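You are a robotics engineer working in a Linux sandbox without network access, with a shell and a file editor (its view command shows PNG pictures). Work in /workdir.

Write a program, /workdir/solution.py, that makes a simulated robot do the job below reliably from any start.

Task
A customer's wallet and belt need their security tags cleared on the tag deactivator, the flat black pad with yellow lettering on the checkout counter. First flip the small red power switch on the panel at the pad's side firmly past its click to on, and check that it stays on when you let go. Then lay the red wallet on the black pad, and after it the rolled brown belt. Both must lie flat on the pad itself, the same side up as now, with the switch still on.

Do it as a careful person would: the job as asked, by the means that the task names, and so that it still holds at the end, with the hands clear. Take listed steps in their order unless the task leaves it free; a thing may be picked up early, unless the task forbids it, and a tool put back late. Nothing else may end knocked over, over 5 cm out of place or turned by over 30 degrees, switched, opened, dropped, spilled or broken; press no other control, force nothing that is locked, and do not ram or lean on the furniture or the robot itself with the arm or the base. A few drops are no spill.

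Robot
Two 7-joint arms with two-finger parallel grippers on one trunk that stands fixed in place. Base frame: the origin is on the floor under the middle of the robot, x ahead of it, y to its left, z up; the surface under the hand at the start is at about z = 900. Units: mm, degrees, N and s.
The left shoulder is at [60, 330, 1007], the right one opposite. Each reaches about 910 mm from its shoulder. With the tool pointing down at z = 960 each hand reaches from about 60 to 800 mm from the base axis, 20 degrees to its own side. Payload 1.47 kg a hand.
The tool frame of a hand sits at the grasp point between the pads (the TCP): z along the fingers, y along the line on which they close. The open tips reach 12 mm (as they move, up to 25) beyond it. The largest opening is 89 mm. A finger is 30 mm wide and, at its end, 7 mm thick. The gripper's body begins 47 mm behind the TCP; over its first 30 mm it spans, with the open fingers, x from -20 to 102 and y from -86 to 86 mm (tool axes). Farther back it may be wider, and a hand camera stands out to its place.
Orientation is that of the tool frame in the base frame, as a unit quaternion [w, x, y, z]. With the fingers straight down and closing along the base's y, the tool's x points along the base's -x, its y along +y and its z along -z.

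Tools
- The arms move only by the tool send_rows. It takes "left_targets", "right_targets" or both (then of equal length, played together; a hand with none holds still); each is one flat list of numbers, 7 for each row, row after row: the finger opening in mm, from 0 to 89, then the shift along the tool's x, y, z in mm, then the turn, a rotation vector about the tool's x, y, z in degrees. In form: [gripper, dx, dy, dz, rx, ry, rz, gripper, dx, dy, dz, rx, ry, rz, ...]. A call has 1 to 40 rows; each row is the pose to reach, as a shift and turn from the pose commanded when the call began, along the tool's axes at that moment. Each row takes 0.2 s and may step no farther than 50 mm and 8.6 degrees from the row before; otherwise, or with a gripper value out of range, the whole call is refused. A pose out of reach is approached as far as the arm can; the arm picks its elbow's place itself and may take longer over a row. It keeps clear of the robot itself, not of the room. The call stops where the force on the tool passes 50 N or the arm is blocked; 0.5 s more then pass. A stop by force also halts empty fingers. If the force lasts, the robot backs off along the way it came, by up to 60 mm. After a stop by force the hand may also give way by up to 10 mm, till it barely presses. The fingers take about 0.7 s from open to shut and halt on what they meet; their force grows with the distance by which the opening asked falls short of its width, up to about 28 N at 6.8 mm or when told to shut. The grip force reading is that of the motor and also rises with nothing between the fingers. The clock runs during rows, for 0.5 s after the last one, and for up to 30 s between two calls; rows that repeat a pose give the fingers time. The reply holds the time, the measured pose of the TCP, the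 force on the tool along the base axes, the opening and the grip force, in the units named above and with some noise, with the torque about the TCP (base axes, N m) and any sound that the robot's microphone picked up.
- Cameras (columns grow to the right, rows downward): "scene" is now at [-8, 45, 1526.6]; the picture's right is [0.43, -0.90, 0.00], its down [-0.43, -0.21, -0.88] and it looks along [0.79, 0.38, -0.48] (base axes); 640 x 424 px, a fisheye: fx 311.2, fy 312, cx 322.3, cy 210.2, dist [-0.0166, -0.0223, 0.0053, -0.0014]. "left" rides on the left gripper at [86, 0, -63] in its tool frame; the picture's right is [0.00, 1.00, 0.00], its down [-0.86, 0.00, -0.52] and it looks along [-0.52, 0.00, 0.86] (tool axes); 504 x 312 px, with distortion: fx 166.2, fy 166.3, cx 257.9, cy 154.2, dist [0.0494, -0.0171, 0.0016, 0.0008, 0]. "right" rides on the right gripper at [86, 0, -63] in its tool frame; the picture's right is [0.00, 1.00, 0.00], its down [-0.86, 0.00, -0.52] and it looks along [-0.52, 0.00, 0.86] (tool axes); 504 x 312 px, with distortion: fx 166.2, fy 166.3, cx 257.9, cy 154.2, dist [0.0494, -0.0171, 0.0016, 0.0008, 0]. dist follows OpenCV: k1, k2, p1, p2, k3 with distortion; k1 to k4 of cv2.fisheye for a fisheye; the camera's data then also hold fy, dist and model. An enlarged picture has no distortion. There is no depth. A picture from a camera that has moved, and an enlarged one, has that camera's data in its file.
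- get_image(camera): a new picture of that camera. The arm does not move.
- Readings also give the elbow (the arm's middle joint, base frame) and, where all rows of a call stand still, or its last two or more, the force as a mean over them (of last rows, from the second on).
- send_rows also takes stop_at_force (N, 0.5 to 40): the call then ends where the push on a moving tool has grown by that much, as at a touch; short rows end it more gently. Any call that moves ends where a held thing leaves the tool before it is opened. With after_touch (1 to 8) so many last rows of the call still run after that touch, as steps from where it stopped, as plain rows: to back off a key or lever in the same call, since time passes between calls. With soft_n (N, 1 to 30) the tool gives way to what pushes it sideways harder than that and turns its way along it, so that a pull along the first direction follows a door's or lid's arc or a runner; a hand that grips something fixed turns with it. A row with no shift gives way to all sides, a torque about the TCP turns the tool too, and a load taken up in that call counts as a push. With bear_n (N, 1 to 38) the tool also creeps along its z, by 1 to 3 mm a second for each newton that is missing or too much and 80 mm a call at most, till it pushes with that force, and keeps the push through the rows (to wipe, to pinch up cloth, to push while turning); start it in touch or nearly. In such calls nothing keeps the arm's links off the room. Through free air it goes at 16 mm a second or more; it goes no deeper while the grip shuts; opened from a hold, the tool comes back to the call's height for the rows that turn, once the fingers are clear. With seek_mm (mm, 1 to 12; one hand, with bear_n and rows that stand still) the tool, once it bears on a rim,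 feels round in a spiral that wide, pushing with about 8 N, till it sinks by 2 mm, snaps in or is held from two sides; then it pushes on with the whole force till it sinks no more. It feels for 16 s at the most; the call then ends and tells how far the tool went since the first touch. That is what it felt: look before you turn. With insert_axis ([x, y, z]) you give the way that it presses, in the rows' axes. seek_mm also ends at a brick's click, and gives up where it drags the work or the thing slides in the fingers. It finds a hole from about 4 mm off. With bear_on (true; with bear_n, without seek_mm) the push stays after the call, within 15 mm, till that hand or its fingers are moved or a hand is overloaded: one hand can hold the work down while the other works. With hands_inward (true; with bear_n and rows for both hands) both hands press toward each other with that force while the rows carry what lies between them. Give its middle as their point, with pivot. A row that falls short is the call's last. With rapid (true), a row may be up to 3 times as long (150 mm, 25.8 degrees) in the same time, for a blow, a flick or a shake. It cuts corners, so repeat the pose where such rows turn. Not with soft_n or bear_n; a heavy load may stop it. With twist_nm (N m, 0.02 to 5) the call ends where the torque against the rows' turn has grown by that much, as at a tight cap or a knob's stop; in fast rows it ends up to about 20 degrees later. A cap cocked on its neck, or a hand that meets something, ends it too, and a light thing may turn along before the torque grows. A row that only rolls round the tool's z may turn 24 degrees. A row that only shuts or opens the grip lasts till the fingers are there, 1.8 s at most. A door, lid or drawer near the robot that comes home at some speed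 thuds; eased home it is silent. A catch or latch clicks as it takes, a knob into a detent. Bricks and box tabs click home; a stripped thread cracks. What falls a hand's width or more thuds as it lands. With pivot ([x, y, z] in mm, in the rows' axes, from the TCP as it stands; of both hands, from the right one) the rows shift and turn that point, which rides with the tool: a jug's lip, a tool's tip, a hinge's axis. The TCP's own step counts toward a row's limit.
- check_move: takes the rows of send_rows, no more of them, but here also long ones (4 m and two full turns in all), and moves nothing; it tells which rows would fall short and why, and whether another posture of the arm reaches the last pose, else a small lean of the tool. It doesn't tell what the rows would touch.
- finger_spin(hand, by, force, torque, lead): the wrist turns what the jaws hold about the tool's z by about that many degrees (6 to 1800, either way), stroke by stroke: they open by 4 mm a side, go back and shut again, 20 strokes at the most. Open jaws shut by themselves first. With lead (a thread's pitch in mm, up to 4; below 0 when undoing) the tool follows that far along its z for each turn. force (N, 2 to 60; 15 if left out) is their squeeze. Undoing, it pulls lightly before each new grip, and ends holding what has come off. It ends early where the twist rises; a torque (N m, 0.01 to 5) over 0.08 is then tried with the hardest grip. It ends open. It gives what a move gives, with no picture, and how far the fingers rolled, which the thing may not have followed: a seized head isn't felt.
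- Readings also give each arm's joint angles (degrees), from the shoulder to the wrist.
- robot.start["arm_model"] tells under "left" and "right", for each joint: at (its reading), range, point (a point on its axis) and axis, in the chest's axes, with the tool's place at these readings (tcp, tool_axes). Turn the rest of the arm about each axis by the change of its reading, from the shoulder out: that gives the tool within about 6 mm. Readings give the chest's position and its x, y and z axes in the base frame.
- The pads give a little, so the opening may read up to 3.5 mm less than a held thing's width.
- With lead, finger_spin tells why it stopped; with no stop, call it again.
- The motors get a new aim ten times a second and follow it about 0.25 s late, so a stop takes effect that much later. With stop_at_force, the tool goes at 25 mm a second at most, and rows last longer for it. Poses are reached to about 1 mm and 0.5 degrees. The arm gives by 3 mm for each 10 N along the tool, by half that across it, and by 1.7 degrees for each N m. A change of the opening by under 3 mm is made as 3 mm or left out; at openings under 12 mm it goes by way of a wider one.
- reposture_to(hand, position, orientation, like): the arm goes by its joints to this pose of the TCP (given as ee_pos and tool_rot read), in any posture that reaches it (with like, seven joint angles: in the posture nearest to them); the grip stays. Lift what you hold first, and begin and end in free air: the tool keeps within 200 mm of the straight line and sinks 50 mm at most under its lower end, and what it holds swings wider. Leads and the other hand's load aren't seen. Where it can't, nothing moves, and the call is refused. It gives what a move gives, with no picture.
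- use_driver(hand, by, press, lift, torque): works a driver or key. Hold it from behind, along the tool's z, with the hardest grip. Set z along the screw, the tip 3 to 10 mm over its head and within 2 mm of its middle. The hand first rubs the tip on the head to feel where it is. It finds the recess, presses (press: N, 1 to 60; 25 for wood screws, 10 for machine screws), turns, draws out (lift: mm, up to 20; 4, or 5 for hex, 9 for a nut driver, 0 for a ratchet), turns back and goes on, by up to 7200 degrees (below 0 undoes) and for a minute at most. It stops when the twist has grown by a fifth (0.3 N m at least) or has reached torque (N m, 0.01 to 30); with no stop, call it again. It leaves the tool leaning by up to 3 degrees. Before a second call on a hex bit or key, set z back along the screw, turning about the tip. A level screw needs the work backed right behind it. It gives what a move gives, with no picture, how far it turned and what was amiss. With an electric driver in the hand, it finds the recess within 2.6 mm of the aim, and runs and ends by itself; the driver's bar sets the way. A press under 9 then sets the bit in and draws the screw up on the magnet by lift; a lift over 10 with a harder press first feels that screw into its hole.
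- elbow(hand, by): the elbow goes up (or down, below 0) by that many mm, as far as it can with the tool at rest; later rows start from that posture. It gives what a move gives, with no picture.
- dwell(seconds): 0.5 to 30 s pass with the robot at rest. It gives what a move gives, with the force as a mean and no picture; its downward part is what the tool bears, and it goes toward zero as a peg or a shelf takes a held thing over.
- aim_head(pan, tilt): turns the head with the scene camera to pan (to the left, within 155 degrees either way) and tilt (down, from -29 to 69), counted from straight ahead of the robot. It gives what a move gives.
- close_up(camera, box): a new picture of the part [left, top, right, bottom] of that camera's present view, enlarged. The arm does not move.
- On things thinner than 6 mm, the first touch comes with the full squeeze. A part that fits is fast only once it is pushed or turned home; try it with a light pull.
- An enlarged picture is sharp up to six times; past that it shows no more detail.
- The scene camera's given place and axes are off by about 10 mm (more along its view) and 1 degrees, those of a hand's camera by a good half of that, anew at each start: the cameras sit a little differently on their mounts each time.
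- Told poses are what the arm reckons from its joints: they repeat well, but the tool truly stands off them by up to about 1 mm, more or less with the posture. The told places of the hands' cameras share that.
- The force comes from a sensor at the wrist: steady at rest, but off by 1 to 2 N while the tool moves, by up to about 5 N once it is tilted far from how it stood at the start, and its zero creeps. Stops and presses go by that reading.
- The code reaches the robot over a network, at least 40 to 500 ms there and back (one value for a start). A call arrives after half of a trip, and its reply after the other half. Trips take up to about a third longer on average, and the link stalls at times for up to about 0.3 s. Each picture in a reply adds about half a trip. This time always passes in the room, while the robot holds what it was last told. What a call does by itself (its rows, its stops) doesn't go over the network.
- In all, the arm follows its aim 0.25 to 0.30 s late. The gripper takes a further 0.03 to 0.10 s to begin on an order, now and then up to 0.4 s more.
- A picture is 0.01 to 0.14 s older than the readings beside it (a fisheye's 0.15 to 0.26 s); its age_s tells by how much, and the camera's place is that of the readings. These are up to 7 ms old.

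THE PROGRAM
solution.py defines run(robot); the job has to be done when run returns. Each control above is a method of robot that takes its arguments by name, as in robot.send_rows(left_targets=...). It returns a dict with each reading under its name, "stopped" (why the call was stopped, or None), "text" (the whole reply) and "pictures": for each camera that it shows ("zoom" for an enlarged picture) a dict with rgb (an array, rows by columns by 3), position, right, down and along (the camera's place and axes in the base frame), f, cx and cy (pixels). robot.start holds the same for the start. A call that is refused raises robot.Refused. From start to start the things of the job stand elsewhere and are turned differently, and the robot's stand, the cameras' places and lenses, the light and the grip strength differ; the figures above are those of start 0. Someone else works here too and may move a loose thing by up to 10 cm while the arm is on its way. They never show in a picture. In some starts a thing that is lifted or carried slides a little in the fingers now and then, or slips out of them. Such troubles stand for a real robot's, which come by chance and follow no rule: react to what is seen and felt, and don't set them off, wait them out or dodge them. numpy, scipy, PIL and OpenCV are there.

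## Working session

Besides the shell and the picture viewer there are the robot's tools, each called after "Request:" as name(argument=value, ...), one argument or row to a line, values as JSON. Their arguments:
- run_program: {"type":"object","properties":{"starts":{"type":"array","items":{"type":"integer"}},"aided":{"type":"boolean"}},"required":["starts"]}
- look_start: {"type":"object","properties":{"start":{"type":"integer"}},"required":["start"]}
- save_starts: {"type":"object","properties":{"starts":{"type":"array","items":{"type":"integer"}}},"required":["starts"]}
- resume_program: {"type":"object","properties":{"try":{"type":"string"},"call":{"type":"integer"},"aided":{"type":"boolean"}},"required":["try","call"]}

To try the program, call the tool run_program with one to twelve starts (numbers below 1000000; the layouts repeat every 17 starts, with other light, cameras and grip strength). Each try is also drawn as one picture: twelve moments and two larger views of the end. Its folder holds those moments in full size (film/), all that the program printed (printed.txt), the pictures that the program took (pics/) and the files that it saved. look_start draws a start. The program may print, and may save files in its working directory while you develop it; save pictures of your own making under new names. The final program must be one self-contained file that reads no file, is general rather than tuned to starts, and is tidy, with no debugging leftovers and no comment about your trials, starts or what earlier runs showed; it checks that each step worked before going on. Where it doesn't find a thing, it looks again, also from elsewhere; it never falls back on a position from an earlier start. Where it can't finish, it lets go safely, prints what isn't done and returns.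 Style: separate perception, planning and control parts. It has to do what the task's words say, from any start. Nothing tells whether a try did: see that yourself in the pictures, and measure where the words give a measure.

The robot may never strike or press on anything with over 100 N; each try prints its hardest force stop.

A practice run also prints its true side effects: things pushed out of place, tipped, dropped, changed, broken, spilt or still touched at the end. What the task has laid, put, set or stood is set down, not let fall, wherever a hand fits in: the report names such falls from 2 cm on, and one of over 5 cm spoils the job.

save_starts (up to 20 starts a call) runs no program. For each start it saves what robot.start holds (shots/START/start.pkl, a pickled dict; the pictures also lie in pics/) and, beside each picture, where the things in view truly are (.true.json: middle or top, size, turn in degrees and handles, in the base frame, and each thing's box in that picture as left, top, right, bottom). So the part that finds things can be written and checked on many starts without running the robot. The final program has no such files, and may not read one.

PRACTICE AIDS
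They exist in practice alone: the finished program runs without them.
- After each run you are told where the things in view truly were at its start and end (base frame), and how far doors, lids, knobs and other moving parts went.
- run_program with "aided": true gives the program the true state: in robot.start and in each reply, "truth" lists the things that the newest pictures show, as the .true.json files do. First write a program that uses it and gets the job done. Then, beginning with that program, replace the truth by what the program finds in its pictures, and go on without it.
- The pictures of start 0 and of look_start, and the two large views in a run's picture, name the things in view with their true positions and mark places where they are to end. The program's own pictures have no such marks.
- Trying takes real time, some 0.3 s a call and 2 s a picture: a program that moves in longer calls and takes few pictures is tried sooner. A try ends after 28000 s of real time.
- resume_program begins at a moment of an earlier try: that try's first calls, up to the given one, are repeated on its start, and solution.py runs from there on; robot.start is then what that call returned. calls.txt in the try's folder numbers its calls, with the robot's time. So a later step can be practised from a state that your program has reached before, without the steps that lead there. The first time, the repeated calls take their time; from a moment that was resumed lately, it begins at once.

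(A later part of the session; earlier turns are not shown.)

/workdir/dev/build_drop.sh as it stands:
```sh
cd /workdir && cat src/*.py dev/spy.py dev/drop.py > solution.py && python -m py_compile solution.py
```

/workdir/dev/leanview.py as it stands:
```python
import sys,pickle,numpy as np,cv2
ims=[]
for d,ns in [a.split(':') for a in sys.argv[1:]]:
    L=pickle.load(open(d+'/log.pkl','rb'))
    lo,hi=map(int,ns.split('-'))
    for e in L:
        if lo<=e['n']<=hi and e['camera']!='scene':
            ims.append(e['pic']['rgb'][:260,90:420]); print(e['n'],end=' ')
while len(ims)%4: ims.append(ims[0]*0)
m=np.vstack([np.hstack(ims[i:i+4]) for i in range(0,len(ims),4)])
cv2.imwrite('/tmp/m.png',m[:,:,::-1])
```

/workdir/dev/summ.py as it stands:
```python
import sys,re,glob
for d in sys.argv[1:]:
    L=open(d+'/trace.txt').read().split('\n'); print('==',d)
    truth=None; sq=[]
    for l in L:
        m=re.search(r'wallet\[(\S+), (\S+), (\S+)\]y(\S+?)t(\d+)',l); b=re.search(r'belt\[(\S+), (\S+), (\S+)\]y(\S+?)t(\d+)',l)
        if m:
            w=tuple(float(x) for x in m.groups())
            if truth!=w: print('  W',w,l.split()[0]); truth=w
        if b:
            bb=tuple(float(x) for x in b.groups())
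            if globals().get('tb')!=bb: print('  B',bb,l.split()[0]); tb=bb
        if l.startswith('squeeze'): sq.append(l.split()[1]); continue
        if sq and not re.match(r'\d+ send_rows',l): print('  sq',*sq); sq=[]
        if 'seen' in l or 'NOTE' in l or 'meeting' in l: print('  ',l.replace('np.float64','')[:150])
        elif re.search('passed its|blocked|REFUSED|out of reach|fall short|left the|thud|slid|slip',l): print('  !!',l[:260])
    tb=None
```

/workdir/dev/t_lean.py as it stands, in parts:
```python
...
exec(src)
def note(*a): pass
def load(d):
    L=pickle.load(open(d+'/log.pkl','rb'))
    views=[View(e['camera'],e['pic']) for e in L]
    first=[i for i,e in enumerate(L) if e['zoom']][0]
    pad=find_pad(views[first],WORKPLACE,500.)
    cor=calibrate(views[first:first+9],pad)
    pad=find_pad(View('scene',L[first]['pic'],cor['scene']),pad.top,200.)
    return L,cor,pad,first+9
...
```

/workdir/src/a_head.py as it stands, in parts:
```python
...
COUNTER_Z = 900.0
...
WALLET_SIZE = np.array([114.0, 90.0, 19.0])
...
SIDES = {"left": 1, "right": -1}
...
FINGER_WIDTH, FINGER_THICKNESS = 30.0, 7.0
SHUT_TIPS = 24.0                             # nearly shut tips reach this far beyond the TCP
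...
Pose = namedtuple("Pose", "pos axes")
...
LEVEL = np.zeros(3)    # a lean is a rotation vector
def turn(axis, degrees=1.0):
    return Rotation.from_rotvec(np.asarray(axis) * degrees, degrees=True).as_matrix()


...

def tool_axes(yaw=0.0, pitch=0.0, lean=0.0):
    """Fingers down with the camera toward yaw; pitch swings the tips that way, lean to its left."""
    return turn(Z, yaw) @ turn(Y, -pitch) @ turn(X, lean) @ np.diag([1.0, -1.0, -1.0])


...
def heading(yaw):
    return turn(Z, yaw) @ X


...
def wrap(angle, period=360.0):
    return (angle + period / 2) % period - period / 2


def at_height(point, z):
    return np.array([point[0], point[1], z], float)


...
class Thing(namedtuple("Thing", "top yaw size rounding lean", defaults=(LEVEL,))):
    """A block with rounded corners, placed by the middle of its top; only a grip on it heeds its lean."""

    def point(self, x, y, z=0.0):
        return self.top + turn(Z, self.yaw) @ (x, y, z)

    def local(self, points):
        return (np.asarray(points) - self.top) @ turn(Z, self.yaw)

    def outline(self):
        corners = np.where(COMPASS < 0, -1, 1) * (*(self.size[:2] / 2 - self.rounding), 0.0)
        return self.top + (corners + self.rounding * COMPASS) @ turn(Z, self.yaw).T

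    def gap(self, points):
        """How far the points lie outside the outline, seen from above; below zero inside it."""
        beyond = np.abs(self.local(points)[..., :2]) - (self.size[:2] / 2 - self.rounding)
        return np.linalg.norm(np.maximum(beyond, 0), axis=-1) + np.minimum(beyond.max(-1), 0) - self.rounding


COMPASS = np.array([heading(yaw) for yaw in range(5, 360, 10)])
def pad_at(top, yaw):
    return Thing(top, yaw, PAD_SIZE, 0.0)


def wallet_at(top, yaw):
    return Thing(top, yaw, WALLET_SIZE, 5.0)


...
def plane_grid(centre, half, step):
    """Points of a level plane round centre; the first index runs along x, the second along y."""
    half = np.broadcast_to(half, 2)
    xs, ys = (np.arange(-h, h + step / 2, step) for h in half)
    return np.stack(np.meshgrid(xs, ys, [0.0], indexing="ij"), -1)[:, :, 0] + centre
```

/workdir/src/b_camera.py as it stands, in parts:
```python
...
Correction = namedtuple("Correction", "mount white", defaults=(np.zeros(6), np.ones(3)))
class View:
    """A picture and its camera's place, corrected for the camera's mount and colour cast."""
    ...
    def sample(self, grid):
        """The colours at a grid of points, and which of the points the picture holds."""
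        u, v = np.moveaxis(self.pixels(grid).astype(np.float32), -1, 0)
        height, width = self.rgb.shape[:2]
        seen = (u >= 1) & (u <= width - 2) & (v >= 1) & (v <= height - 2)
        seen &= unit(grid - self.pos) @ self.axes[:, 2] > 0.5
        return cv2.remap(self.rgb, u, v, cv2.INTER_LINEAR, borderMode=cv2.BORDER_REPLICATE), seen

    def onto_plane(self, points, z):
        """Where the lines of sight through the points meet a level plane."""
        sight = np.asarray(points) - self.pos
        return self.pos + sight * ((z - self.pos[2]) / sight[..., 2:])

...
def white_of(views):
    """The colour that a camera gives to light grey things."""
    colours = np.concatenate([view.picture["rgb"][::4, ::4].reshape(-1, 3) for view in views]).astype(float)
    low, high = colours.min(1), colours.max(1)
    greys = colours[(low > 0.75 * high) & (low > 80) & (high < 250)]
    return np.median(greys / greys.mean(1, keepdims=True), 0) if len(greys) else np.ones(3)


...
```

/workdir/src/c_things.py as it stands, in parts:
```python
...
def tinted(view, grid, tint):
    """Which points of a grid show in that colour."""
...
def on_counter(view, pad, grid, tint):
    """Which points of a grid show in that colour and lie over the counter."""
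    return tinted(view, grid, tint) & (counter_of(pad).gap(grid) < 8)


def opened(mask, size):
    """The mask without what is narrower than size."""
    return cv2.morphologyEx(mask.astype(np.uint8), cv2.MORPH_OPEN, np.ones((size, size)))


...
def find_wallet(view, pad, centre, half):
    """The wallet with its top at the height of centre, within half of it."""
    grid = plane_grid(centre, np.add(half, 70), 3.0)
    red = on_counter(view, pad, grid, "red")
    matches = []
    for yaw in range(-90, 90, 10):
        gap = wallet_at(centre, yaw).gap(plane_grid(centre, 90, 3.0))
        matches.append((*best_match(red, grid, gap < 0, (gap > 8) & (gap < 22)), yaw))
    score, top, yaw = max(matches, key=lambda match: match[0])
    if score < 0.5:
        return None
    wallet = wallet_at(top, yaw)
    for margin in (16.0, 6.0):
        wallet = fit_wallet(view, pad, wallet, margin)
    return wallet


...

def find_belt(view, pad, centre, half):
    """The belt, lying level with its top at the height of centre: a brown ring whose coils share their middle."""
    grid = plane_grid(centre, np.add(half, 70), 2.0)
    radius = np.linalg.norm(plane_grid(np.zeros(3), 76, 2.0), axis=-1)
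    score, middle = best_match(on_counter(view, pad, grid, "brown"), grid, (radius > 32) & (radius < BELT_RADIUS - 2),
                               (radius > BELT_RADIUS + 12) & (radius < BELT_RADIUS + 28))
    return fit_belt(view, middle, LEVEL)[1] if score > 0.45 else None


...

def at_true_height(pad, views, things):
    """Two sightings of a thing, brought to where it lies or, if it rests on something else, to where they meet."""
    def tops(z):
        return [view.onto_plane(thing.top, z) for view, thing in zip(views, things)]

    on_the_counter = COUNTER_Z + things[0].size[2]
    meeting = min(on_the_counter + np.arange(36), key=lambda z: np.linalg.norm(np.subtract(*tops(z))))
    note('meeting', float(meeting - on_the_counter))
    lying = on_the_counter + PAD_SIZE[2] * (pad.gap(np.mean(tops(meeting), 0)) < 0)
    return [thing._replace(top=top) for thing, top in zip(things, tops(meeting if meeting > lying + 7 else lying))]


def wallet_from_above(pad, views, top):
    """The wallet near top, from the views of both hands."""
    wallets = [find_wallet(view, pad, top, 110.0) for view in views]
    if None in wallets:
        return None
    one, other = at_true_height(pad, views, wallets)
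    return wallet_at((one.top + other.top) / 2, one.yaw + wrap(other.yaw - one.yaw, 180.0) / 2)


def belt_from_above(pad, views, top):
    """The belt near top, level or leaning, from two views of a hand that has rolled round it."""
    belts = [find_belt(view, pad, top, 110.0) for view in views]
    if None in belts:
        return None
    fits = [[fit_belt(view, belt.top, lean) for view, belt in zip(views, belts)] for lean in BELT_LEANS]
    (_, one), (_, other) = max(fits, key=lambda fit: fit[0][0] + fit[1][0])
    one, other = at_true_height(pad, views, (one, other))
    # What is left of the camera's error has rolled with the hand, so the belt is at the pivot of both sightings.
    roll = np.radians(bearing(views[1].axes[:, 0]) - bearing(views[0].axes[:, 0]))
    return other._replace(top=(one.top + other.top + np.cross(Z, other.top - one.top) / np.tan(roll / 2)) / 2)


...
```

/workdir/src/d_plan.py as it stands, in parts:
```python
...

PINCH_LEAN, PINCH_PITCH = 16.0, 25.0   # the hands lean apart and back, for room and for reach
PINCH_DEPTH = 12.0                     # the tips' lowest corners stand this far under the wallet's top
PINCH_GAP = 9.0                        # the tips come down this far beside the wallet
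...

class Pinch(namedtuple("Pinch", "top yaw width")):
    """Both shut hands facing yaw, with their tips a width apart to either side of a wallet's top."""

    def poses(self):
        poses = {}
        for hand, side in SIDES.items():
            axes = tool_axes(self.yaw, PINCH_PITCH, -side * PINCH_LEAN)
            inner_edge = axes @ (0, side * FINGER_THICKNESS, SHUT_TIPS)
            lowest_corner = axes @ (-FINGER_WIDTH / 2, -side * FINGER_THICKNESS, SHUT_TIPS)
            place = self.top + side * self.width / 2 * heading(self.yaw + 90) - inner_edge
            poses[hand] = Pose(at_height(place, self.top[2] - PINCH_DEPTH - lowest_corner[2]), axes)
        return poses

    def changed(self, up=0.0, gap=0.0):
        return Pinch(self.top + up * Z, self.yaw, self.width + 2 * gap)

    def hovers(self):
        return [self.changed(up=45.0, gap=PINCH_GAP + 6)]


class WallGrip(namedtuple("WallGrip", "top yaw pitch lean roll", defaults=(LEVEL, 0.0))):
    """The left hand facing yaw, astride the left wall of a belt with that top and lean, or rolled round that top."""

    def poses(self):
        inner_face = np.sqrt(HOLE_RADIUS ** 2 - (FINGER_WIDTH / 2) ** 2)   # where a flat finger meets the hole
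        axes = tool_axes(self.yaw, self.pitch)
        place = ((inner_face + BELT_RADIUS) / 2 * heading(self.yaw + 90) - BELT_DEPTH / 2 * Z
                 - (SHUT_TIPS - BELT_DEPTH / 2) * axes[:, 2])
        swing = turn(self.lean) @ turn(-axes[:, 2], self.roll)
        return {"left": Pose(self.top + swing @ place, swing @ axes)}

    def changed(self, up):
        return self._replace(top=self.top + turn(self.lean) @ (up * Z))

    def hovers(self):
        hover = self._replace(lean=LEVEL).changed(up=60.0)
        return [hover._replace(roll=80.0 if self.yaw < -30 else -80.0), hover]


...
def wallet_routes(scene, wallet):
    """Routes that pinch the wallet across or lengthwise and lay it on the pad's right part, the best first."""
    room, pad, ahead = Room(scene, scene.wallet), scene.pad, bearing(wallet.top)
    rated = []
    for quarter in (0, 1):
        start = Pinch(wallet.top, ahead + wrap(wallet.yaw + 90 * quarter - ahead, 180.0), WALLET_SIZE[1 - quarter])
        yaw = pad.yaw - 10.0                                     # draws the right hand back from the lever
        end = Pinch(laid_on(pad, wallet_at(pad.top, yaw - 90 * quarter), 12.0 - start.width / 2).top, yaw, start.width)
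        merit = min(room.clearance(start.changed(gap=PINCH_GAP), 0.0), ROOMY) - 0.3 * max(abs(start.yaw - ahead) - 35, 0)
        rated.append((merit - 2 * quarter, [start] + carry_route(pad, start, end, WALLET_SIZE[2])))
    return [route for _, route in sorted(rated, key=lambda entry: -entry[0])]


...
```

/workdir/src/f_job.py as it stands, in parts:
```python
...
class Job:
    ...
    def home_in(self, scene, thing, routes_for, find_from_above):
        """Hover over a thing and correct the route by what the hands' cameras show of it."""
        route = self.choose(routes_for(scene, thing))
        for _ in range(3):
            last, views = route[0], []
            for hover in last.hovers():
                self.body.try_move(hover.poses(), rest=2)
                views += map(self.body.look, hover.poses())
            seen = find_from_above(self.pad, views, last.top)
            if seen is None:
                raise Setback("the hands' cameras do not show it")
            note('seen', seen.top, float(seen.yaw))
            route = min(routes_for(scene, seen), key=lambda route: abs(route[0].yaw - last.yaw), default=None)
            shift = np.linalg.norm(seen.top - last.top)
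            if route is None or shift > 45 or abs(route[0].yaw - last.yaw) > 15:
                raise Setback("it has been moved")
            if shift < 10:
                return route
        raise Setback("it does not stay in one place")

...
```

View /tmp/m.png

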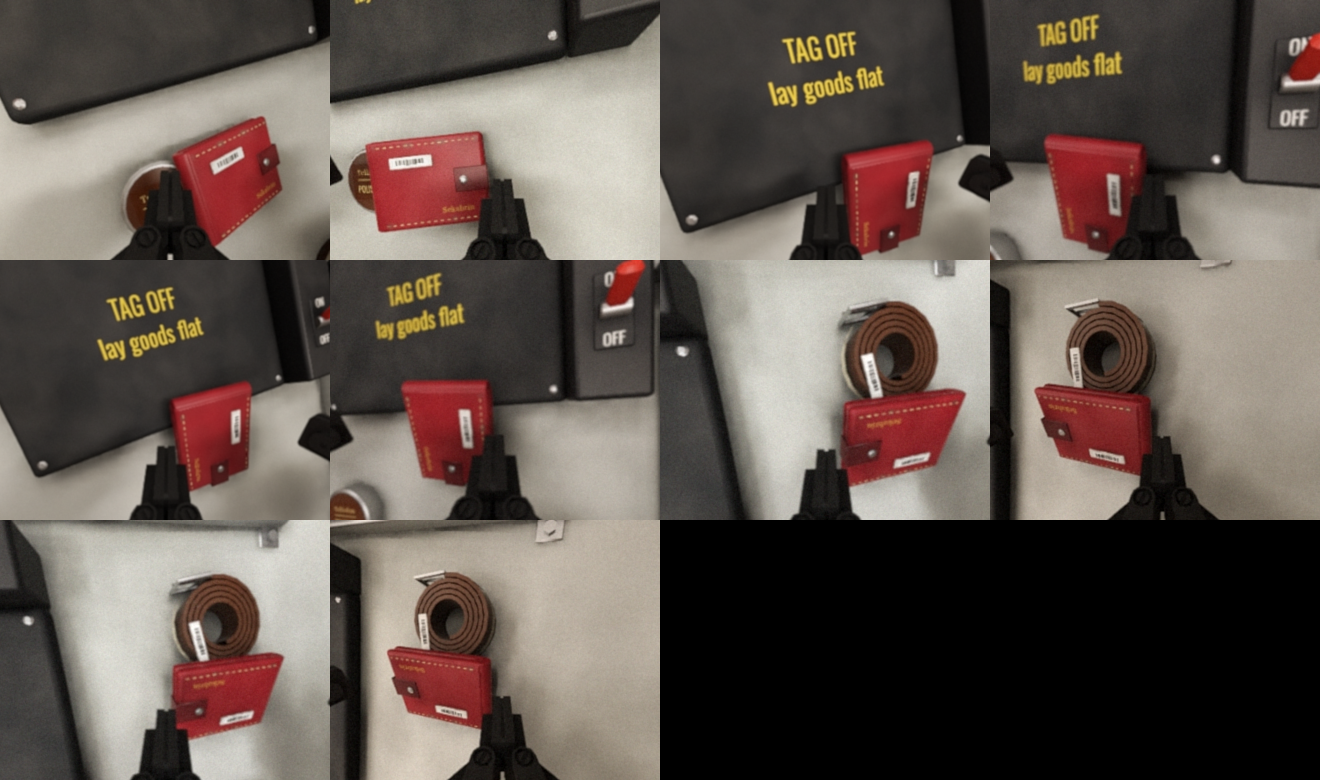

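```bash
cd /workdir && python - <<'EOF'
s=open('src/a_head.py').read()
s=s.replace('''    """A block with rounded corners, placed by the middle of its top; only a grip on it heeds its lean."""
''','''    """A block with rounded corners, placed by the middle of its top."""

    def axes(self):
        return turn(self.lean) @ turn(Z, self.yaw)
''')
s=s.replace('''        return self.top + turn(Z, self.yaw) @ (x, y, z)
''','''        return self.top + self.axes() @ (x, y, z)
''')
s=s.replace('''        return (np.asarray(points) - self.top) @ turn(Z, self.yaw)
''','''        return (np.asarray(points) - self.top) @ self.axes()
''')
s=s.replace('''    def outline(self):
        corners = np.where(COMPASS < 0, -1, 1) * (*(self.size[:2] / 2 - self.rounding), 0.0)
        return self.top + (corners + self.rounding * COMPASS) @ turn(Z, self.yaw).T
''','''    def outline(self, depth=0.0):
        corners = np.where(COMPASS < 0, -1, 1) * (*(self.size[:2] / 2 - self.rounding), -depth)
        return self.top + (corners + self.rounding * COMPASS) @ self.axes().T
''')
s=s.replace('''def wallet_at(top, yaw):
    return Thing(top, yaw, WALLET_SIZE, 5.0)''','''def wallet_at(top, yaw, lean=LEVEL):
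    return Thing(top, yaw, WALLET_SIZE, 5.0, lean)''')
open('src/a_head.py','w').write(s)

s=open('src/c_things.py').read()
a=s.index("    wallet = wallet_at(top, yaw)\n    for margin"); b=s.index('def find_belt(')
s=s[:a]+'''    return fit_wallet([view], pad, wallet_at(top, yaw))


def fit_wallet(views, pad, wallet, may_lean=False):
    """Fit a guessed wallet's silhouettes to the red in and close round them."""
    grid = plane_grid(wallet.top, 110, 1.0)
    reds = [grid[opened(on_counter(view, pad, grid, "red"), 3) > 0] @ COMPASS.T for view in views]

    def changed(x, y, yaw, z=0.0, roll=0.0, pitch=0.0):
        return wallet_at(wallet.top + (x, y, z), wallet.yaw + yaw, np.array([roll, pitch, 0.0]))

    def extents(change):
        """How far each silhouette, laid on the grid, reaches each way."""
        rims = np.vstack([changed(*change).outline(depth) for depth in (0.0, WALLET_SIZE[2] - 2)])
        return np.array([np.max(view.onto_plane(rims, wallet.top[2]) @ COMPASS.T, 0) for view in views])

    change = np.zeros(6 if may_lean else 3)
    for margin in (16.0, 6.0):
        shown = [red[np.all(red < limits + margin, 1)].max(0) for red, limits in zip(reds, extents(change))]
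        change = least_squares(lambda change: np.ravel(extents(change) - shown), change, loss="cauchy", f_scale=1.5).x
    return changed(*change)


'''+s[b:]
s=s.replace('''    return wallet_at((one.top + other.top) / 2, one.yaw + wrap(other.yaw - one.yaw, 180.0) / 2)
''','''    wallet = wallet_at((one.top + other.top) / 2, one.yaw + wrap(other.yaw - one.yaw, 180.0) / 2)
    propped = wallet.top[2] > lying_height(pad, wallet) + 1
    return fit_wallet(views, pad, wallet, may_lean=True) if propped else wallet
''')
a=s.index("def at_true_height("); b=s.index('def wallet_from_above(')
s=s[:a]+'''def lying_height(pad, thing):
    """Where a thing's top is if it lies flat on the pad or the counter below it."""
    return (pad.top[2] if pad.gap(thing.top) < 0 else COUNTER_Z) + thing.size[2]


def at_true_height(pad, views, things):
    """Two sightings of a thing, brought to where it lies or, if it rests on something else, to where they meet."""
    def at(z):
        return [thing._replace(top=view.onto_plane(thing.top, z)) for view, thing in zip(views, things)]

    one, other = min((at(COUNTER_Z + things[0].size[2] + rise) for rise in range(36)),
                     key=lambda pair: np.linalg.norm(pair[0].top - pair[1].top))
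    lying = lying_height(pad, one)
    note('meeting', float(one.top[2] - lying))
    return (one, other) if one.top[2] > lying + 7 else at(lying)


'''+s[b:]
open('src/c_things.py','w').write(s)
EOF
cat > dev/t_wlean.py <<'EOF'
__name__='x'
exec(open('/workdir/dev/t_lean.py').read())
for d in sys.argv[1:]:
    try: L,cor,pad,k=load(d)
    except Exception as e: print(d,e); continue
    out=[]
    for i in range(k,len(L)-1):
        if L[i]['camera']=='left' and L[i+1]['camera']=='right':
            t=[t for t in (L[i+1]['truth'] or []) if t['name']=='tagged wallet']
            if not t: continue
            t=t[0]; c=np.array(t['centre'])
            views=[View(L[j]['camera'],L[j]['pic'],cor[L[j]['camera']]) for j in (i,i+1)]
            w=wallet_from_above(pad,views,at_height(c,919 if c[2]<929 else 941))
            if w is None: out.append('none'); continue
            e=w.point(0,0,-9.5)-c
            out.append(f"{t['tilt']}/{np.linalg.norm(w.lean):.0f}:{np.linalg.norm(e[:2]):.0f},{e[2]:.0f},y{wrap(w.yaw-t['yaw'],180):.0f}")
    print(d[5:],*out)
EOF
python dev/t_wlean.py runs/029_*
```

```text
029_start107 0/0:3,0,y0 0/0:4,0,y0 0/0:2,0,y0
029_start109 0/0:1,0,y0 15/16:1,-2,y0 15/17:1,-2,y1
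029_start111 0/0:4,0,y-0 14/15:3,-4,y0 14/15:1,-4,y0 14/16:3,-5,y-0 14/15:1,-5,y0 14/16:3,-5,y-0 14/15:1,-4,y0 14/16:3,-5,y-0 14/16:3,-5,y-0 14/15:1,-5,y0 14/15:3,-4,y-0
029_start115 0/0:1,0,y1 0/1:0,-3,y1 0/1:1,-4,y0
029_start117 0/0:2,0,y-0 24/24:2,-5,y-0 24/25:1,-5,y0 22/23:3,-5,y1 22/23:3,-4,y1 22/0:11,-16,y3 22/23:3,-5,y1 22/0:10,-16,y2 22/23:3,-5,y1 22/23:2,-4,y1 22/0:11,-16,y2 22/23:3,-5,y1 22/23:3,-4,y1 22/0:11,-16,y3 22/23:2,-4,y1 22/23:3,-5,y1 22/0:11,-16,y3 22/23:3,-5,y1 22/23:2,-5,y0 22/0:10,-16,y2 22/23:3,-5,y1 22/23:2,-5,y1 22/0:11,-16,y3 22/23:3,-4,y1 22/23:2,-4,y1 22/23:2,-4,y1 22/23:2,-5,y1 22/24:2,-4,y1
```

```bash
cd /workdir && python - <<'EOF'
s=open('src/c_things.py').read()
a=s.index("    wallet = wallet_at((one.top + other.top) / 2"); b=s.index('def belt_from_above(')
s=s[:a]+'''    level = wallet_at((one.top + other.top) / 2, one.yaw + wrap(other.yaw - one.yaw, 180.0) / 2)
    leaning = fit_wallet(views, pad, level, may_lean=True)
    note('lean', float(np.linalg.norm(leaning.lean)))
    return leaning if np.linalg.norm(leaning.lean) > 8 else level


'''+s[b:]
s=s.replace('''        """How far each silhouette, laid on the grid, reaches each way."""''','''        """How far each silhouette, laid on the grid, reaches each way; its edges are rounded off."""''')
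s=s.replace("@ COMPASS.T, 0) for view in views])\n","@ COMPASS.T, 0) for view in views]) - 1.0\n")
a=s.index("def lying_height("); b=s.index('def at_true_height(')
s=s[:a]+s[b:]
s=s.replace("    lying = lying_height(pad, one)\n","    lying = (pad.top[2] if pad.gap(one.top) < 0 else COUNTER_Z) + one.size[2]\n")
open('src/c_things.py','w').write(s)
s=open('dev/t_wlean.py').read()
s=s.replace("for d in sys.argv[1:]:","def note(*a):\n    global last\n    if a[0]=='lean': last=a[1]\nfor d in sys.argv[1:]:").replace("{np.linalg.norm(w.lean):.0f}","{last:.0f}")
open('dev/t_wlean.py','w').write(s)
EOF
nproc; ls -d runs/02[3-9]_* | xargs -P 4 -n 4 python dev/t_wlean.py | sort | cut -c1-200
```

```text
2
023_start53 0/2:2,0,y-0
023_start55 0/1:1,0,y0 0/2:0,0,y-1
023_start56 0/2:3,0,y0 0/1:3,0,y0
023_start59 0/0:1,0,y0
023_start62 0/1:1,0,y0
023_start66 0/2:0,0,y1
024_start51 0/2:4,0,y-1 0/0:1,0,y-0
024_start52 none 0/0:2,0,y0
024_start54 0/0:1,0,y-0
024_start57 0/1:1,0,y-0
024_start58 0/2:2,0,y0
024_start60 0/1:2,0,y0
024_start61 0/1:2,0,y0
024_start63 0/3:4,0,y-2
024_start64 0/1:1,0,y1
024_start65 0/0:1,0,y-0
024_start67 0/3:1,0,y-0
025_start51 0/1:1,0,y-0
025_start61 0/1:2,0,y0
025_start64 0/1:2,0,y1 0/0:2,0,y0
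025_start70 0/2:2,0,y0
026_start70 0/2:2,0,y-0
026_start71 0/1:0,0,y-0
026_start73 0/2:2,0,y0
027_start85 0/0:0,0,y0
027_start86 0/1:2,0,y0
027_start88 0/2:1,0,y0 0/1:1,0,y-0
027_start89 0/1:3,0,y0
027_start91 0/0:1,0,y-1
028_start102 0/2:0,0,y-0
028_start104 0/3:3,0,y-0
028_start106 0/1:2,0,y0 0/1:2,0,y-0 0/2:2,0,y1
028_start108 0/0:2,0,y-1
028_start112 0/0:1,0,y-0
028_start116 0/1:1,0,y-0
029_start107 0/3:3,0,y0 0/3:3,0,y-0 0/2:3,0,y-0
029_start109 0/1:0,0,y0 15/16:1,-1,y0 15/16:2,-1,y0
029_start111 0/1:3,0,y-0 14/15:2,-3,y1 14/14:1,-3,y0 14/15:2,-4,y1 14/14:1,-4,y0 14/15:2,-4,y1 14/14:1,-3,y0 14/15:2,-4,y1 14/15:2,-3,y0 14/14:1,-4,y0 14/15:2,-3,y1
029_start115 0/0:1,0,y1 0/0:1,-2,y1 0/0:1,-2,y0
029_start117 0/2:1,0,y0 24/24:2,-4,y-0 24/24:2,-4,y0 22/23:2,-3,y1 22/23:2,-3,y0 22/23:2,-4,y0 22/23:2,-3,y1 22/23:2,-3,y0 22/23:2,-3,y0 22/23:2,-3,y0 22/23:2,-3,y0 22/23:2,-3,y0 22/23:2,-3,y0 22/23:2
```

```bash
cd /workdir && python - <<'EOF'
s=open('src/c_things.py').read()
s=s.replace('''    note('lean', float(np.linalg.norm(leaning.lean)))
    return leaning if np.linalg.norm(leaning.lean) > 8 else level
''','''    note('lean', float(np.linalg.norm(leaning.lean)))
    sunk = max(COUNTER_Z - leaning.outline(WALLET_SIZE[2])[:, 2].min(), 0.0)
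    return leaning._replace(top=leaning.top + sunk * Z) if np.linalg.norm(leaning.lean) > 8 else level
''')
s=s.replace('"""The wallet near top, from the views of both hands."""','"""The wallet near top, level or leaning, from the views of both hands."""')
open('src/c_things.py','w').write(s)
s=open('src/d_plan.py').read()
a=s.index('class Pinch('); b=s.index('class WallGrip(')
s=s[:a]+'''class Pinch(namedtuple("Pinch", "top yaw width lean", defaults=(LEVEL,))):
    """Both shut hands facing yaw, with their tips a width apart to either side of a wallet with that top and lean."""

    def poses(self):
        poses, swing = {}, turn(self.lean)
        for hand, side in SIDES.items():
            axes = tool_axes(self.yaw, PINCH_PITCH, -side * PINCH_SPLAY)
            inner_edge = axes @ (0, side * FINGER_THICKNESS, SHUT_TIPS)
            lowest_corner = axes @ (-FINGER_WIDTH / 2, -side * FINGER_THICKNESS, SHUT_TIPS)
            place = side * self.width / 2 * heading(self.yaw + 90) - inner_edge
            poses[hand] = Pose(self.top + swing @ at_height(place, -PINCH_DEPTH - lowest_corner[2]), swing @ axes)
        return poses

    def changed(self, up=0.0, gap=0.0):
        return self._replace(top=self.top + turn(self.lean) @ (up * Z), width=self.width + 2 * gap)

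    def hovers(self):
        return [self._replace(lean=LEVEL).changed(up=50.0, gap=PINCH_GAP + 6)]


'''+s[b:]
s=s.replace("PINCH_LEAN, PINCH_PITCH = 16.0, 25.0   # the hands lean apart and back, for room and for reach","PINCH_SPLAY, PINCH_PITCH = 16.0, 25.0  # the hands slant apart and back, for room and for reach")
s=s.replace('''        start = Pinch(wallet.top, ahead + wrap(wallet.yaw + 90 * quarter - ahead, 180.0), WALLET_SIZE[1 - quarter])
''','''        off_ahead = wrap(wallet.yaw + 90 * quarter - ahead, 180.0)
        start = Pinch(wallet.top, ahead + off_ahead, WALLET_SIZE[1 - quarter], wallet.lean)
''')
s=s.replace("0.3 * max(abs(start.yaw - ahead) - 35, 0)","0.3 * max(abs(off_ahead) - 35, 0)")
open('src/d_plan.py','w').write(s)
s=open('src/a_head.py').read()
s=s.replace('''def tool_axes(yaw=0.0, pitch=0.0, lean=0.0):
    """Fingers down with the camera toward yaw; pitch swings the tips that way, lean to its left."""
    return turn(Z, yaw) @ turn(Y, -pitch) @ turn(X, lean) @''','''def tool_axes(yaw=0.0, pitch=0.0, splay=0.0):
    """Fingers down with the camera toward yaw; pitch swings the tips that way, splay to its left."""
    return turn(Z, yaw) @ turn(Y, -pitch) @ turn(X, splay) @''')
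open('src/a_head.py','w').write(s)
s=open('src/f_job.py').read()
s=s.replace("abs(route[0].yaw - last.yaw) > 15:","abs(route[0].yaw - last.yaw) > 25:")
open('src/f_job.py','w').write(s)
EOF
sh dev/build_drop.sh; python -c "print([(s,s%17) for s in (128,134,110,114,118)])"
```

```text
[(128, 9), (134, 15), (110, 8), (114, 12), (118, 16)]
```

Request:
run_program(
  starts=[128,134,110,114,118],
  aided=true,
)

```text
start 128: the program ran to its end; ended at 188 s after 109 calls; force stops 0; side effects: none; picture: runs/030_start128/film.png
truly, at the start (base frame, mm): tagged wallet middle [548.0, -57.0, 909.0], turned -117.0 degrees; tag deactivator pad top [760.0, 30.0, 922.0], turned -90.0 degrees; tagged belt middle [352.0, -120.0, 917.0], turned 51.0 degrees; priced polish tin middle [550.0, 95.0, 912.0], turned -90.0 degrees
truly, at the end (base frame, mm): tag deactivator power switch middle [716.0, -145.0, 964.0], turned to 25.0 degrees (shut -25.0, open 25.0); tagged wallet middle [724.0, -16.0, 931.0], turned -100.0 degrees; tag deactivator pad top [760.0, 30.0, 922.0], turned -90.0 degrees; tagged belt middle [719.0, 116.0, 939.0], turned 85.0 degrees; cash register clear key middle [517.0, -660.0, 1057.0], slid to -0.0 (shut 0.0, open 5.0); priced polish tin middle [550.0, 95.0, 912.0], turned -90.0 degrees
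truly, parts that move: cash register clear key slides from 0 (shut) to 5 (open) mm: -0 at the start, -0 to -0 on the way, -0 at the end; tag deactivator power switch turns from -25 (shut) to 25 (open) degrees: -25 at the start, -25 to 25 on the way, 25 at the end
Setback: practice drop
Setback: it has been moved
Done: the switch is on, wallet and belt lie on the pad.

start 134: the program ran to its end; ended at 201 s after 131 calls; force stops 0; side effects: none; picture: runs/030_start134/film.png
truly, at the start (base frame, mm): tagged wallet middle [377.0, 176.0, 909.0], turned 62.0 degrees; tag deactivator pad top [810.0, 30.0, 922.0], turned -90.0 degrees; tagged belt middle [543.0, -90.0, 917.0], turned 99.0 degrees; priced polish tin middle [522.0, 170.0, 912.0], turned -90.0 degrees
truly, at the end (base frame, mm): tag deactivator power switch middle [766.0, -145.0, 964.0], turned to 25.0 degrees (shut -25.0, open 25.0); tagged wallet middle [786.0, -2.0, 931.0], turned -9.0 degrees; tag deactivator pad top [810.0, 30.0, 922.0], turned -90.0 degrees; tagged belt middle [767.0, 121.0, 939.0], turned 120.0 degrees; priced polish tin middle [522.0, 170.0, 912.0], turned -90.0 degrees; cash register clear key middle [567.0, -660.0, 1057.0], slid to -0.0 (shut 0.0, open 5.0)
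truly, parts that move: cash register clear key slides from 0 (shut) to 5 (open) mm: -0 at the start, -0 to -0 on the way, -0 at the end; tag deactivator power switch turns from -25 (shut) to 25 (open) degrees: -25 at the start, -25 to 25 on the way, 25 at the end
Setback: stopped in row 7 (right hand): the force on the tool changed by as much as was asked; the commanded pose now lies on the row's line, as far along as the tool got
Setback: practice drop
Setback: it is not held
Done: the switch is on, wallet and belt lie on the pad.

start 110: the program ran to its end; ended at 218 s after 163 calls; force stops 0; side effects: tagged wallet was let fall 3 cm into its place; picture: runs/030_start110/film.png
truly, at the start (base frame, mm): tag deactivator power switch middle [704.0, -45.0, 964.0], turned to -25.0 degrees (shut -25.0, open 25.0); tagged wallet middle [410.0, 224.0, 909.0], turned 15.0 degrees; tag deactivator pad top [760.0, 130.0, 922.0], turned -90.0 degrees; tagged belt middle [453.0, 33.0, 917.0], turned -153.0 degrees; cash register clear key middle [517.0, -560.0, 1057.0], slid to -0.0 (shut 0.0, open 5.0); cash register cash key middle [517.0, -740.0, 1057.0], slid to -0.0 (shut 0.0, open 5.0); cash register drawer middle [424.0, -650.0, 931.0], slid to 0.0 (shut 0.0, open 260.0); priced polish tin middle [550.0, 224.0, 912.0], turned -90.0 degrees
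truly, at the end (base frame, mm): tag deactivator power switch middle [716.0, -45.0, 964.0], turned to 25.0 degrees (shut -25.0, open 25.0); tagged wallet middle [611.0, 97.0, 923.0], turned -7.0 degrees; tag deactivator pad top [760.0, 130.0, 922.0], turned -90.0 degrees; tagged belt middle [453.0, 33.0, 917.0], turned -153.0 degrees; cash register drawer middle [424.0, -650.0, 931.0], slid to 0.0 (shut 0.0, open 260.0); priced polish tin middle [550.0, 224.0, 912.0], turned -90.0 degrees; cash register cash key middle [517.0, -740.0, 1057.0], slid to -0.0 (shut 0.0, open 5.0)
truly, parts that move: tag deactivator power switch turns from -25 (shut) to 25 (open) degrees: -25 at the start, -25 to 25 on the way, 25 at the end; cash register clear key slides from 0 (shut) to 5 (open) mm: -0 at the start, -0 to -0 on the way, -0 at the end; cash register cash key slides from 0 (shut) to 5 (open) mm: -0 at the start, -0 to -0 on the way, -0 at the end; cash register drawer slides from 0 (shut) to 260 (open) mm: 0 at the start, 0 to 0 on the way, 0 at the end
Setback: practice drop
Setback: the hands' cameras do not show it
Setback: the hands' cameras do not show it
Setback: the hands' cameras do not show it
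Setback: the hands' cameras do not show it
Setback: the hands' cameras do not show it
Setback: it has been moved
Setback: the hands' cameras do not show it
Setback: the hands' cameras do not show it
Setback: the hands' cameras do not show it
Setback: the hands' cameras do not show it
Not done: lay the wallet on the pad; lay the belt on the pad

start 114: the program crashed; ended at 72 s after 45 calls; force stops 0; side effects: none; picture: runs/030_start114/film.png
truly, at the start (base frame, mm): tagged wallet middle [409.0, 227.0, 909.0], turned -79.0 degrees; tag deactivator pad top [760.0, 80.0, 922.0], turned -90.0 degrees; tagged belt middle [580.0, 14.0, 917.0], turned -6.0 degrees
truly, at the end (base frame, mm): tag deactivator power switch middle [716.0, -95.0, 964.0], turned to 25.0 degrees (shut -25.0, open 25.0); tagged wallet middle [410.0, 228.0, 909.0], turned -79.0 degrees; tag deactivator pad top [760.0, 80.0, 922.0], turned -90.0 degrees; tagged belt middle [580.0, 14.0, 917.0], turned -6.0 degrees; priced polish tin middle [587.0, 220.0, 912.0], turned -90.0 degrees
truly, parts that move: cash register clear key slides from 0 (shut) to 5 (open) mm: -0 at the start, -0 to -0 on the way, -0 at the end; cash register drawer slides from 0 (shut) to 260 (open) mm: 0 at the start, 0 to 0 on the way, 0 at the end; tag deactivator power switch turns from -25 (shut) to 25 (open) degrees: -25 at the start, -25 to 25 on the way, 25 at the end
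Traceback (most recent call last):
  File "solution.py", line 1084, in run
    try: _run(spy)
         ~~~~^^^^^
  File "solution.py", line 1050, in run
    job.work()
    ~~~~~~~~^^
  File "solution.py", line 858, in work
    steps[self.undone[0]](scene)
    ~~~~~~~~~~~~~~~~~~~~~^^^^^^^
  File "solution.py", line 1019, in lay_wallet
    self.carry(held, (8.0, 18.0, 15.0, 4.0), is_held)
    ~~~~~~~~~~^^^^^^^^^^^^^^^^^^^^^^^^^^^^^^^^^^^^^^^
  File "solution.py", line 1106, in _dropping
    spot = at_height(np.add(truth[where]['centre'][:2], (dx, dy)), end.top[2])
                            ~~~~~^^^^^^^
KeyError: 'priced polish tin'

start 118: the program ran to its end; ended at 189 s after 123 calls; force stops 0; side effects: none; picture: runs/030_start118/film.png
truly, at the start (base frame, mm): tagged wallet middle [333.0, 122.0, 909.0], turned -141.0 degrees; tag deactivator pad top [760.0, 30.0, 922.0], turned -90.0 degrees; tagged belt middle [518.0, 17.0, 917.0], turned -1.0 degrees; priced polish tin middle [550.0, 210.0, 912.0], turned -90.0 degrees
truly, at the end (base frame, mm): tag deactivator power switch middle [716.0, -145.0, 964.0], turned to 25.0 degrees (shut -25.0, open 25.0); tagged wallet middle [733.0, -1.0, 931.0], turned 170.0 degrees; tag deactivator pad top [760.0, 30.0, 922.0], turned -90.0 degrees; tagged belt middle [718.0, 120.0, 939.0], turned 18.0 degrees; priced polish tin middle [550.0, 210.0, 912.0], turned -90.0 degrees; cash register clear key middle [517.0, -660.0, 1057.0], slid to -0.0 (shut 0.0, open 5.0)
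truly, parts that move: cash register clear key slides from 0 (shut) to 5 (open) mm: -0 at the start, -0 to -0 on the way, -0 at the end; tag deactivator power switch turns from -25 (shut) to 25 (open) degrees: -25 at the start, -25 to 25 on the way, 25 at the end
Setback: stopped in row 8 (right hand): the force on the tool changed by as much as was asked; the commanded pose now lies on the row's line, as far along as the tool got
Setback: practice drop
Done: the switch is on, wallet and belt lie on the pad.
```

```bash
cd /workdir && python dev/summ.py runs/030_start110 | cut -c1-150 | head -24; python dev/summ.py runs/030_start134 runs/030_start118 runs/030_start128| cut -c1-130 | grep -v meeting; python dev/leanview.py runs/030_start110:52-70
```

```text
== runs/030_start110
  W (410.0, 224.0, 909.0, 15.0, 0.0) 5
  B (453.0, 33.0, 917.0, -153.0, 0.0) 5
   NOTE route [[409.0, 223.0, 919.0], 14.0, 90.0, [0.0, 0.0, 0.0]] 94.7 -84 -84.8 97.4
   meeting 0.0
   seen [410.4, 223.6, 919.0] 15.0
  sq 11.6
   NOTE drop wallet edge -35 0
  sq 11.5 9.0 8.7
  W (611.0, 97.0, 923.0, -7.0, 13.0) 52
   NOTE route [[574.0, -235.0, 919.0], -29.0, 90.0, [0.0, 0.0, 0.0]] 146.6 -75 -77.4 146.7
   NOTE route [[574.0, -235.0, 919.0], 59.0, 114.0, [0.0, 0.0, 0.0]] 21.2 -102 -101.3 21.1
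   NOTE route [[573.0, -235.0, 919.0], -30.0, 90.0, [0.0, 0.0, 0.0]] 146.5 -75 -75.5 146.9
   NOTE route [[574.0, -235.0, 919.0], -29.0, 90.0, [0.0, 0.0, 0.0]] 146.5 -75 -73.5 146.7
   NOTE route [[573.0, -235.0, 919.0], -29.0, 90.0, [0.0, 0.0, 0.0]] 146.8 -75 -73.4 147.2
   NOTE route [[573.0, -235.0, 919.0], 60.0, 114.0, [0.0, 0.0, 0.0]] 15.2 -102 -101.4 15.1
   meeting 0.0
   seen [567.4, -220.7, 930.5] -81.6
   NOTE route [[574.0, -235.0, 919.0], 59.0, 114.0, [0.0, 0.0, 0.0]] 19.6 -102 -102.2 19.6
   NOTE route [[573.0, -235.0, 919.0], 60.0, 114.0, [0.0, 0.0, 0.0]] 11.2 -102 -102.8 11.2
   NOTE route [[573.0, -235.0, 919.0], -30.0, 90.0, [0.0, 0.0, 0.0]] 146.3 -75 -77.5 146.3
   NOTE route [[573.0, -235.0, 919.0], 60.0, 114.0, [0.0, 0.0, 0.0]] 2.0 -102 -101.5 2.0
  !! 158 send_rows t 212.3 l[495.7, -200.6, 1009.0] F[0.3, -0.4, 0.4] o0.0/19.0 E[148, 95, 1168] r[643.2, -285.8, 1010.6] F[0.2, 0.4, -0.2] o0.0/13.5 
  !! 159 send_rows t 213.1 l[493.5, -198.9, 1016.4] F[0.5, -0.5, 0.3] o0.0/19.3 E[146, 97, 1171] r[643.1, -285.2, 1032.0] F[0.2, 0.5, -0.4] o0.0/13.9 
== runs/030_start134
  W (377.0, 176.0, 909.0, 62.0, 0.0) 5
  B (543.0, -90.0, 917.0, 99.0, 0.0) 5
   NOTE route [[375.0, 174.0, 919.0], -26.0, 114.0, [0.0, 0.0, 0.0]] 86.9 -102 -101.5 87.6
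   seen [377.5, 177.3, 919.0] 62.9
  W (370.0, 111.0, 909.0, 63.0, 0.0) 47
   NOTE route [[368.0, 111.0, 919.0], 63.0, 90.0, [0.0, 0.0, 0.0]] 110.0 -75 -75.0 110.0
   seen [368.6, 112.0, 919.0] 62.5
  sq 11.0
   NOTE drop wallet tagged belt 0 55
  sq 11.4 9.5
  W (539.0, -16.0, 928.0, -3.0, 26.0) 65
   NOTE route [[545.0, -17.0, 919.0], 87.0, 114.0, [0.0, 0.0, 0.0]] 80.1 -84 -86.9 78.5
  !! 68 check_move left hand would fall short: row 1, 2, 3 (row 1: the arm would meet the other arm; short by 6.0 mm and 1.0 degr
   NOTE route [[545.0, -17.0, 919.0], -3.0, 90.0, [0.0, 0.0, 0.0]] 110.0 -75 -76.8 110.0
   seen [538.3, -11.4, 937.5] -2.6
   seen [538.6, -11.6, 937.4] -2.7
  sq 10.8 11.2 8.4 7.2 7.3
  W (786.0, -2.0, 931.0, -9.0, 0.0) 90
   NOTE route [[541.0, -90.0, 932.0], -41.0, 12, [0.0, 0.0, 0.0], 0.0] 110.0 -75 -74.0 110.0
   seen [541.0, -89.7, 932.0] -68.2
  !! 103 send_rows t 153.5 l[583.9, -6.2, 980.9] F[0.0, 0.2, -0.6] o0.0/20.8 E[316, 378, 1151]  stopped in row 4 (left hand): the 
  B (552.0, -71.0, 917.0, 99.0, 0.0) 109
   NOTE route [[550.0, -70.0, 932.0], -39.0, 12, [0.0, 0.0, 0.0], 0.0] 110.0 -75 -78.1 110.0
   seen [550.9, -71.1, 932.0] -67.9
  B (767.0, 121.0, 939.0, 120.0, 0.0) 130
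== runs/030_start118
  W (333.0, 122.0, 909.0, -141.0, 0.0) 5
  B (518.0, 17.0, 917.0, -1.0, 0.0) 5
   NOTE route [[332.0, 121.0, 919.0], 40.0, 90.0, [0.0, 0.0, 0.0]] 146.4 -75 -74.9 146.5
   seen [333.9, 121.9, 919.0] 39.1
  W (394.0, 68.0, 909.0, -141.0, 0.0) 48
   NOTE route [[393.0, 68.0, 919.0], 40.0, 90.0, [0.0, 0.0, 0.0]] 158.5 -75 -75.2 158.5
   seen [396.4, 67.9, 919.0] 39.3
  sq 11.2
   NOTE drop wallet tagged belt 0 10
  sq 10.8 9.6
  W (517.0, 28.0, 943.0, 171.0, 2.0) 66
   NOTE route [[547.0, 27.0, 919.0], -9.0, 90.0, [0.0, 0.0, 0.0]] 158.5 -84 -86.3 158.5
   seen [524.1, 35.1, 941.6] 74.7
   seen [516.7, 26.7, 947.0] -10.3
   seen [517.4, 26.0, 949.0] -8.5
  sq 11.3 10.6 8.7 7.1 6.7
  W (733.0, -1.0, 931.0, 170.0, 0.0) 101
   NOTE route [[517.0, 18.0, 932.0], -34.0, 4, [0.0, 0.0, 0.0], 0.0] 158.5 -75 -77.3 158.5
   seen [517.9, 17.2, 932.0] -166.0
  B (718.0, 120.0, 939.0, 18.0, 0.0) 122
== runs/030_start128
  W (548.0, -57.0, 909.0, -117.0, 0.0) 5
  B (352.0, -120.0, 917.0, 51.0, 0.0) 5
   NOTE route [[542.0, -55.0, 919.0], -28.0, 114.0, [0.0, 0.0, 0.0]] 159.2 -84 -84.6 159.2
   seen [546.1, -59.7, 919.0] 63.2
  sq 8.6
   NOTE drop wallet priced polish tin 0 -55
  sq 8.3 7.7
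  W (540.0, 31.0, 925.0, -102.0, 17.0) 52
   NOTE route [[545.0, 36.0, 919.0], -19.0, 114.0, [0.0, 0.0, 0.0]] 159.2 -84 -85.0 159.2
   seen [537.4, 26.9, 935.1] -101.6
   seen [538.4, 27.0, 934.8] 78.4
  sq 8.4 8.1 8.2 6.4 6.5
  W (724.0, -16.0, 931.0, -100.0, 0.0) 75
   NOTE route [[348.0, -118.0, 932.0], -57.0, 4, [0.0, 0.0, 0.0], 0.0] 134.9 -102 -103.5 130.8
  B (358.0, -59.0, 917.0, 53.0, 0.0) 80
   seen [357.5, -58.8, 932.0] -111.9
   NOTE route [[354.0, -58.0, 932.0], -53.0, 4, [0.0, 0.0, 0.0], 0.0] 159.2 -75 -75.5 159.2
   seen [355.8, -59.0, 932.0] -110.8
  B (719.0, 116.0, 939.0, 85.0, 0.0) 108
57 58 68 69 
```

View /tmp/m.png

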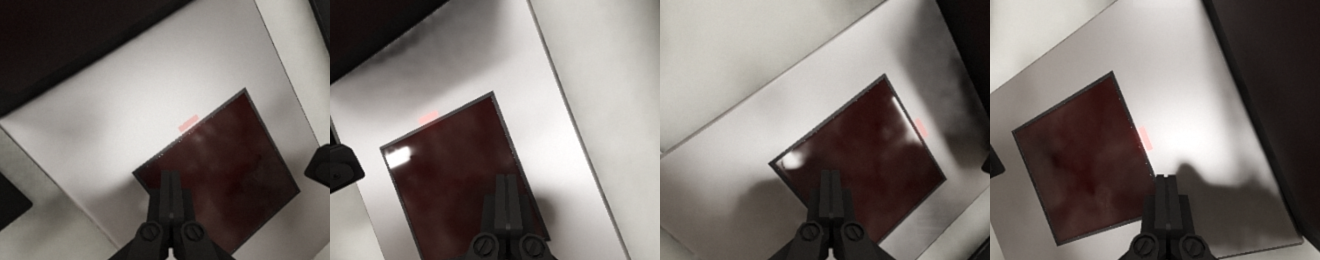

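```bash
cd /workdir && cat > dev/t_red.py <<'EOF'
import sys,pickle,glob
src=''.join(open(f).read() for f in sorted(glob.glob('/workdir/src/*.py')))
exec(src)
def note(*a): pass
rows=[]
for d in sorted(glob.glob('runs/02[3-9]_*')+glob.glob('runs/03*')):
    L=pickle.load(open(d+'/log.pkl','rb'))
    white={c:white_of([View(c,e['pic']) for e in L[:10] if e['camera']==c]) for c in ('scene','left','right')}
    P=None
    for e in L:
        T={t['name']:t for t in e['truth'] or []}
        if 'tag deactivator pad' in T: P=pad_at(np.array(T['tag deactivator pad']['top']),0)
        if P is None or not (e['zoom'] or e['camera']!='scene'): continue
        v=View(e['camera'],e['pic'],Correction(white=white[e['camera']]))
        lvl=np.percentile(v.rgb[::4,::4].min(-1),90)
        def stat(c,h):
            g=plane_grid(c,h,2.); col,seen=v.sample(g); m=tinted(v,g,'red')
            if seen.mean()<.9: return None
            return m.mean(), (np.percentile(col[m][:,0],[10,50,90])/lvl if m.sum()>20 else np.zeros(3)), (np.median(1-col[m][:,1]/col[m][:,0]) if m.sum()>20 else 0)
        w=stat(np.array(T['tagged wallet']['centre'])+10*Z,35) if 'tagged wallet' in T else None
        s=stat(at_height(P.point(-186,-365),905),50)
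        if w and w[0]>.4: rows.append((e['camera']=='scene',0,w[0],*w[1],w[2],lvl))
        if s and s[0]>.1: rows.append((e['camera']=='scene',1,s[0],*s[1],s[2],lvl))
R=np.array(rows); np.set_printoptions(precision=2,suppress=True)
for sc in (1,0):
  for k in (0,1):
    r=R[(R[:,0]==sc)&(R[:,1]==k)][:,2:]
    print('scene' if sc else 'hand','window' if k else 'wallet',len(r)); print(np.percentile(r,[0,5,50,95,100],axis=0))
EOF
python dev/t_red.py
```

```text
scene wallet 334
[[  0.5    0.27   0.82   0.83   0.35 164.21]
 [  0.73   0.54   0.85   0.87   0.41 174.17]
 [  0.85   0.74   0.88   0.9    0.49 199.19]
 [  0.9    0.85   0.92   0.94   0.56 230.67]
 [  0.9    0.9    0.94   0.95   0.6  232.64]]
scene window 221
[[  0.12   0.22   0.24   0.27   0.33 174.94]
 [  0.15   0.22   0.25   0.28   0.34 176.17]
 [  0.42   0.24   0.26   0.3    0.38 199.85]
 [  0.67   0.26   0.29   0.35   0.42 220.33]
 [  0.77   0.26   0.3    0.36   0.45 231.06]]
hand wallet 462
[[  0.41   0.38   0.56   0.62   0.38 147.77]
 [  0.66   0.48   0.67   0.75   0.52 170.86]
 [  0.86   0.65   0.79   0.84   0.68 197.96]
 [  0.89   0.82   0.9    0.93   0.73 230.1 ]
 [  0.92   0.97   1.     1.     0.75 248.24]]
hand window 191
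[[  0.1    0.2    0.22   0.24   0.34 174.67]
 [  0.13   0.21   0.23   0.25   0.38 184.47]
 [  0.37   0.23   0.25   0.28   0.43 203.84]
 [  0.89   0.25   0.28   0.34   0.48 226.23]
 [  0.99   0.27   0.29   0.38   0.57 244.35]]
```

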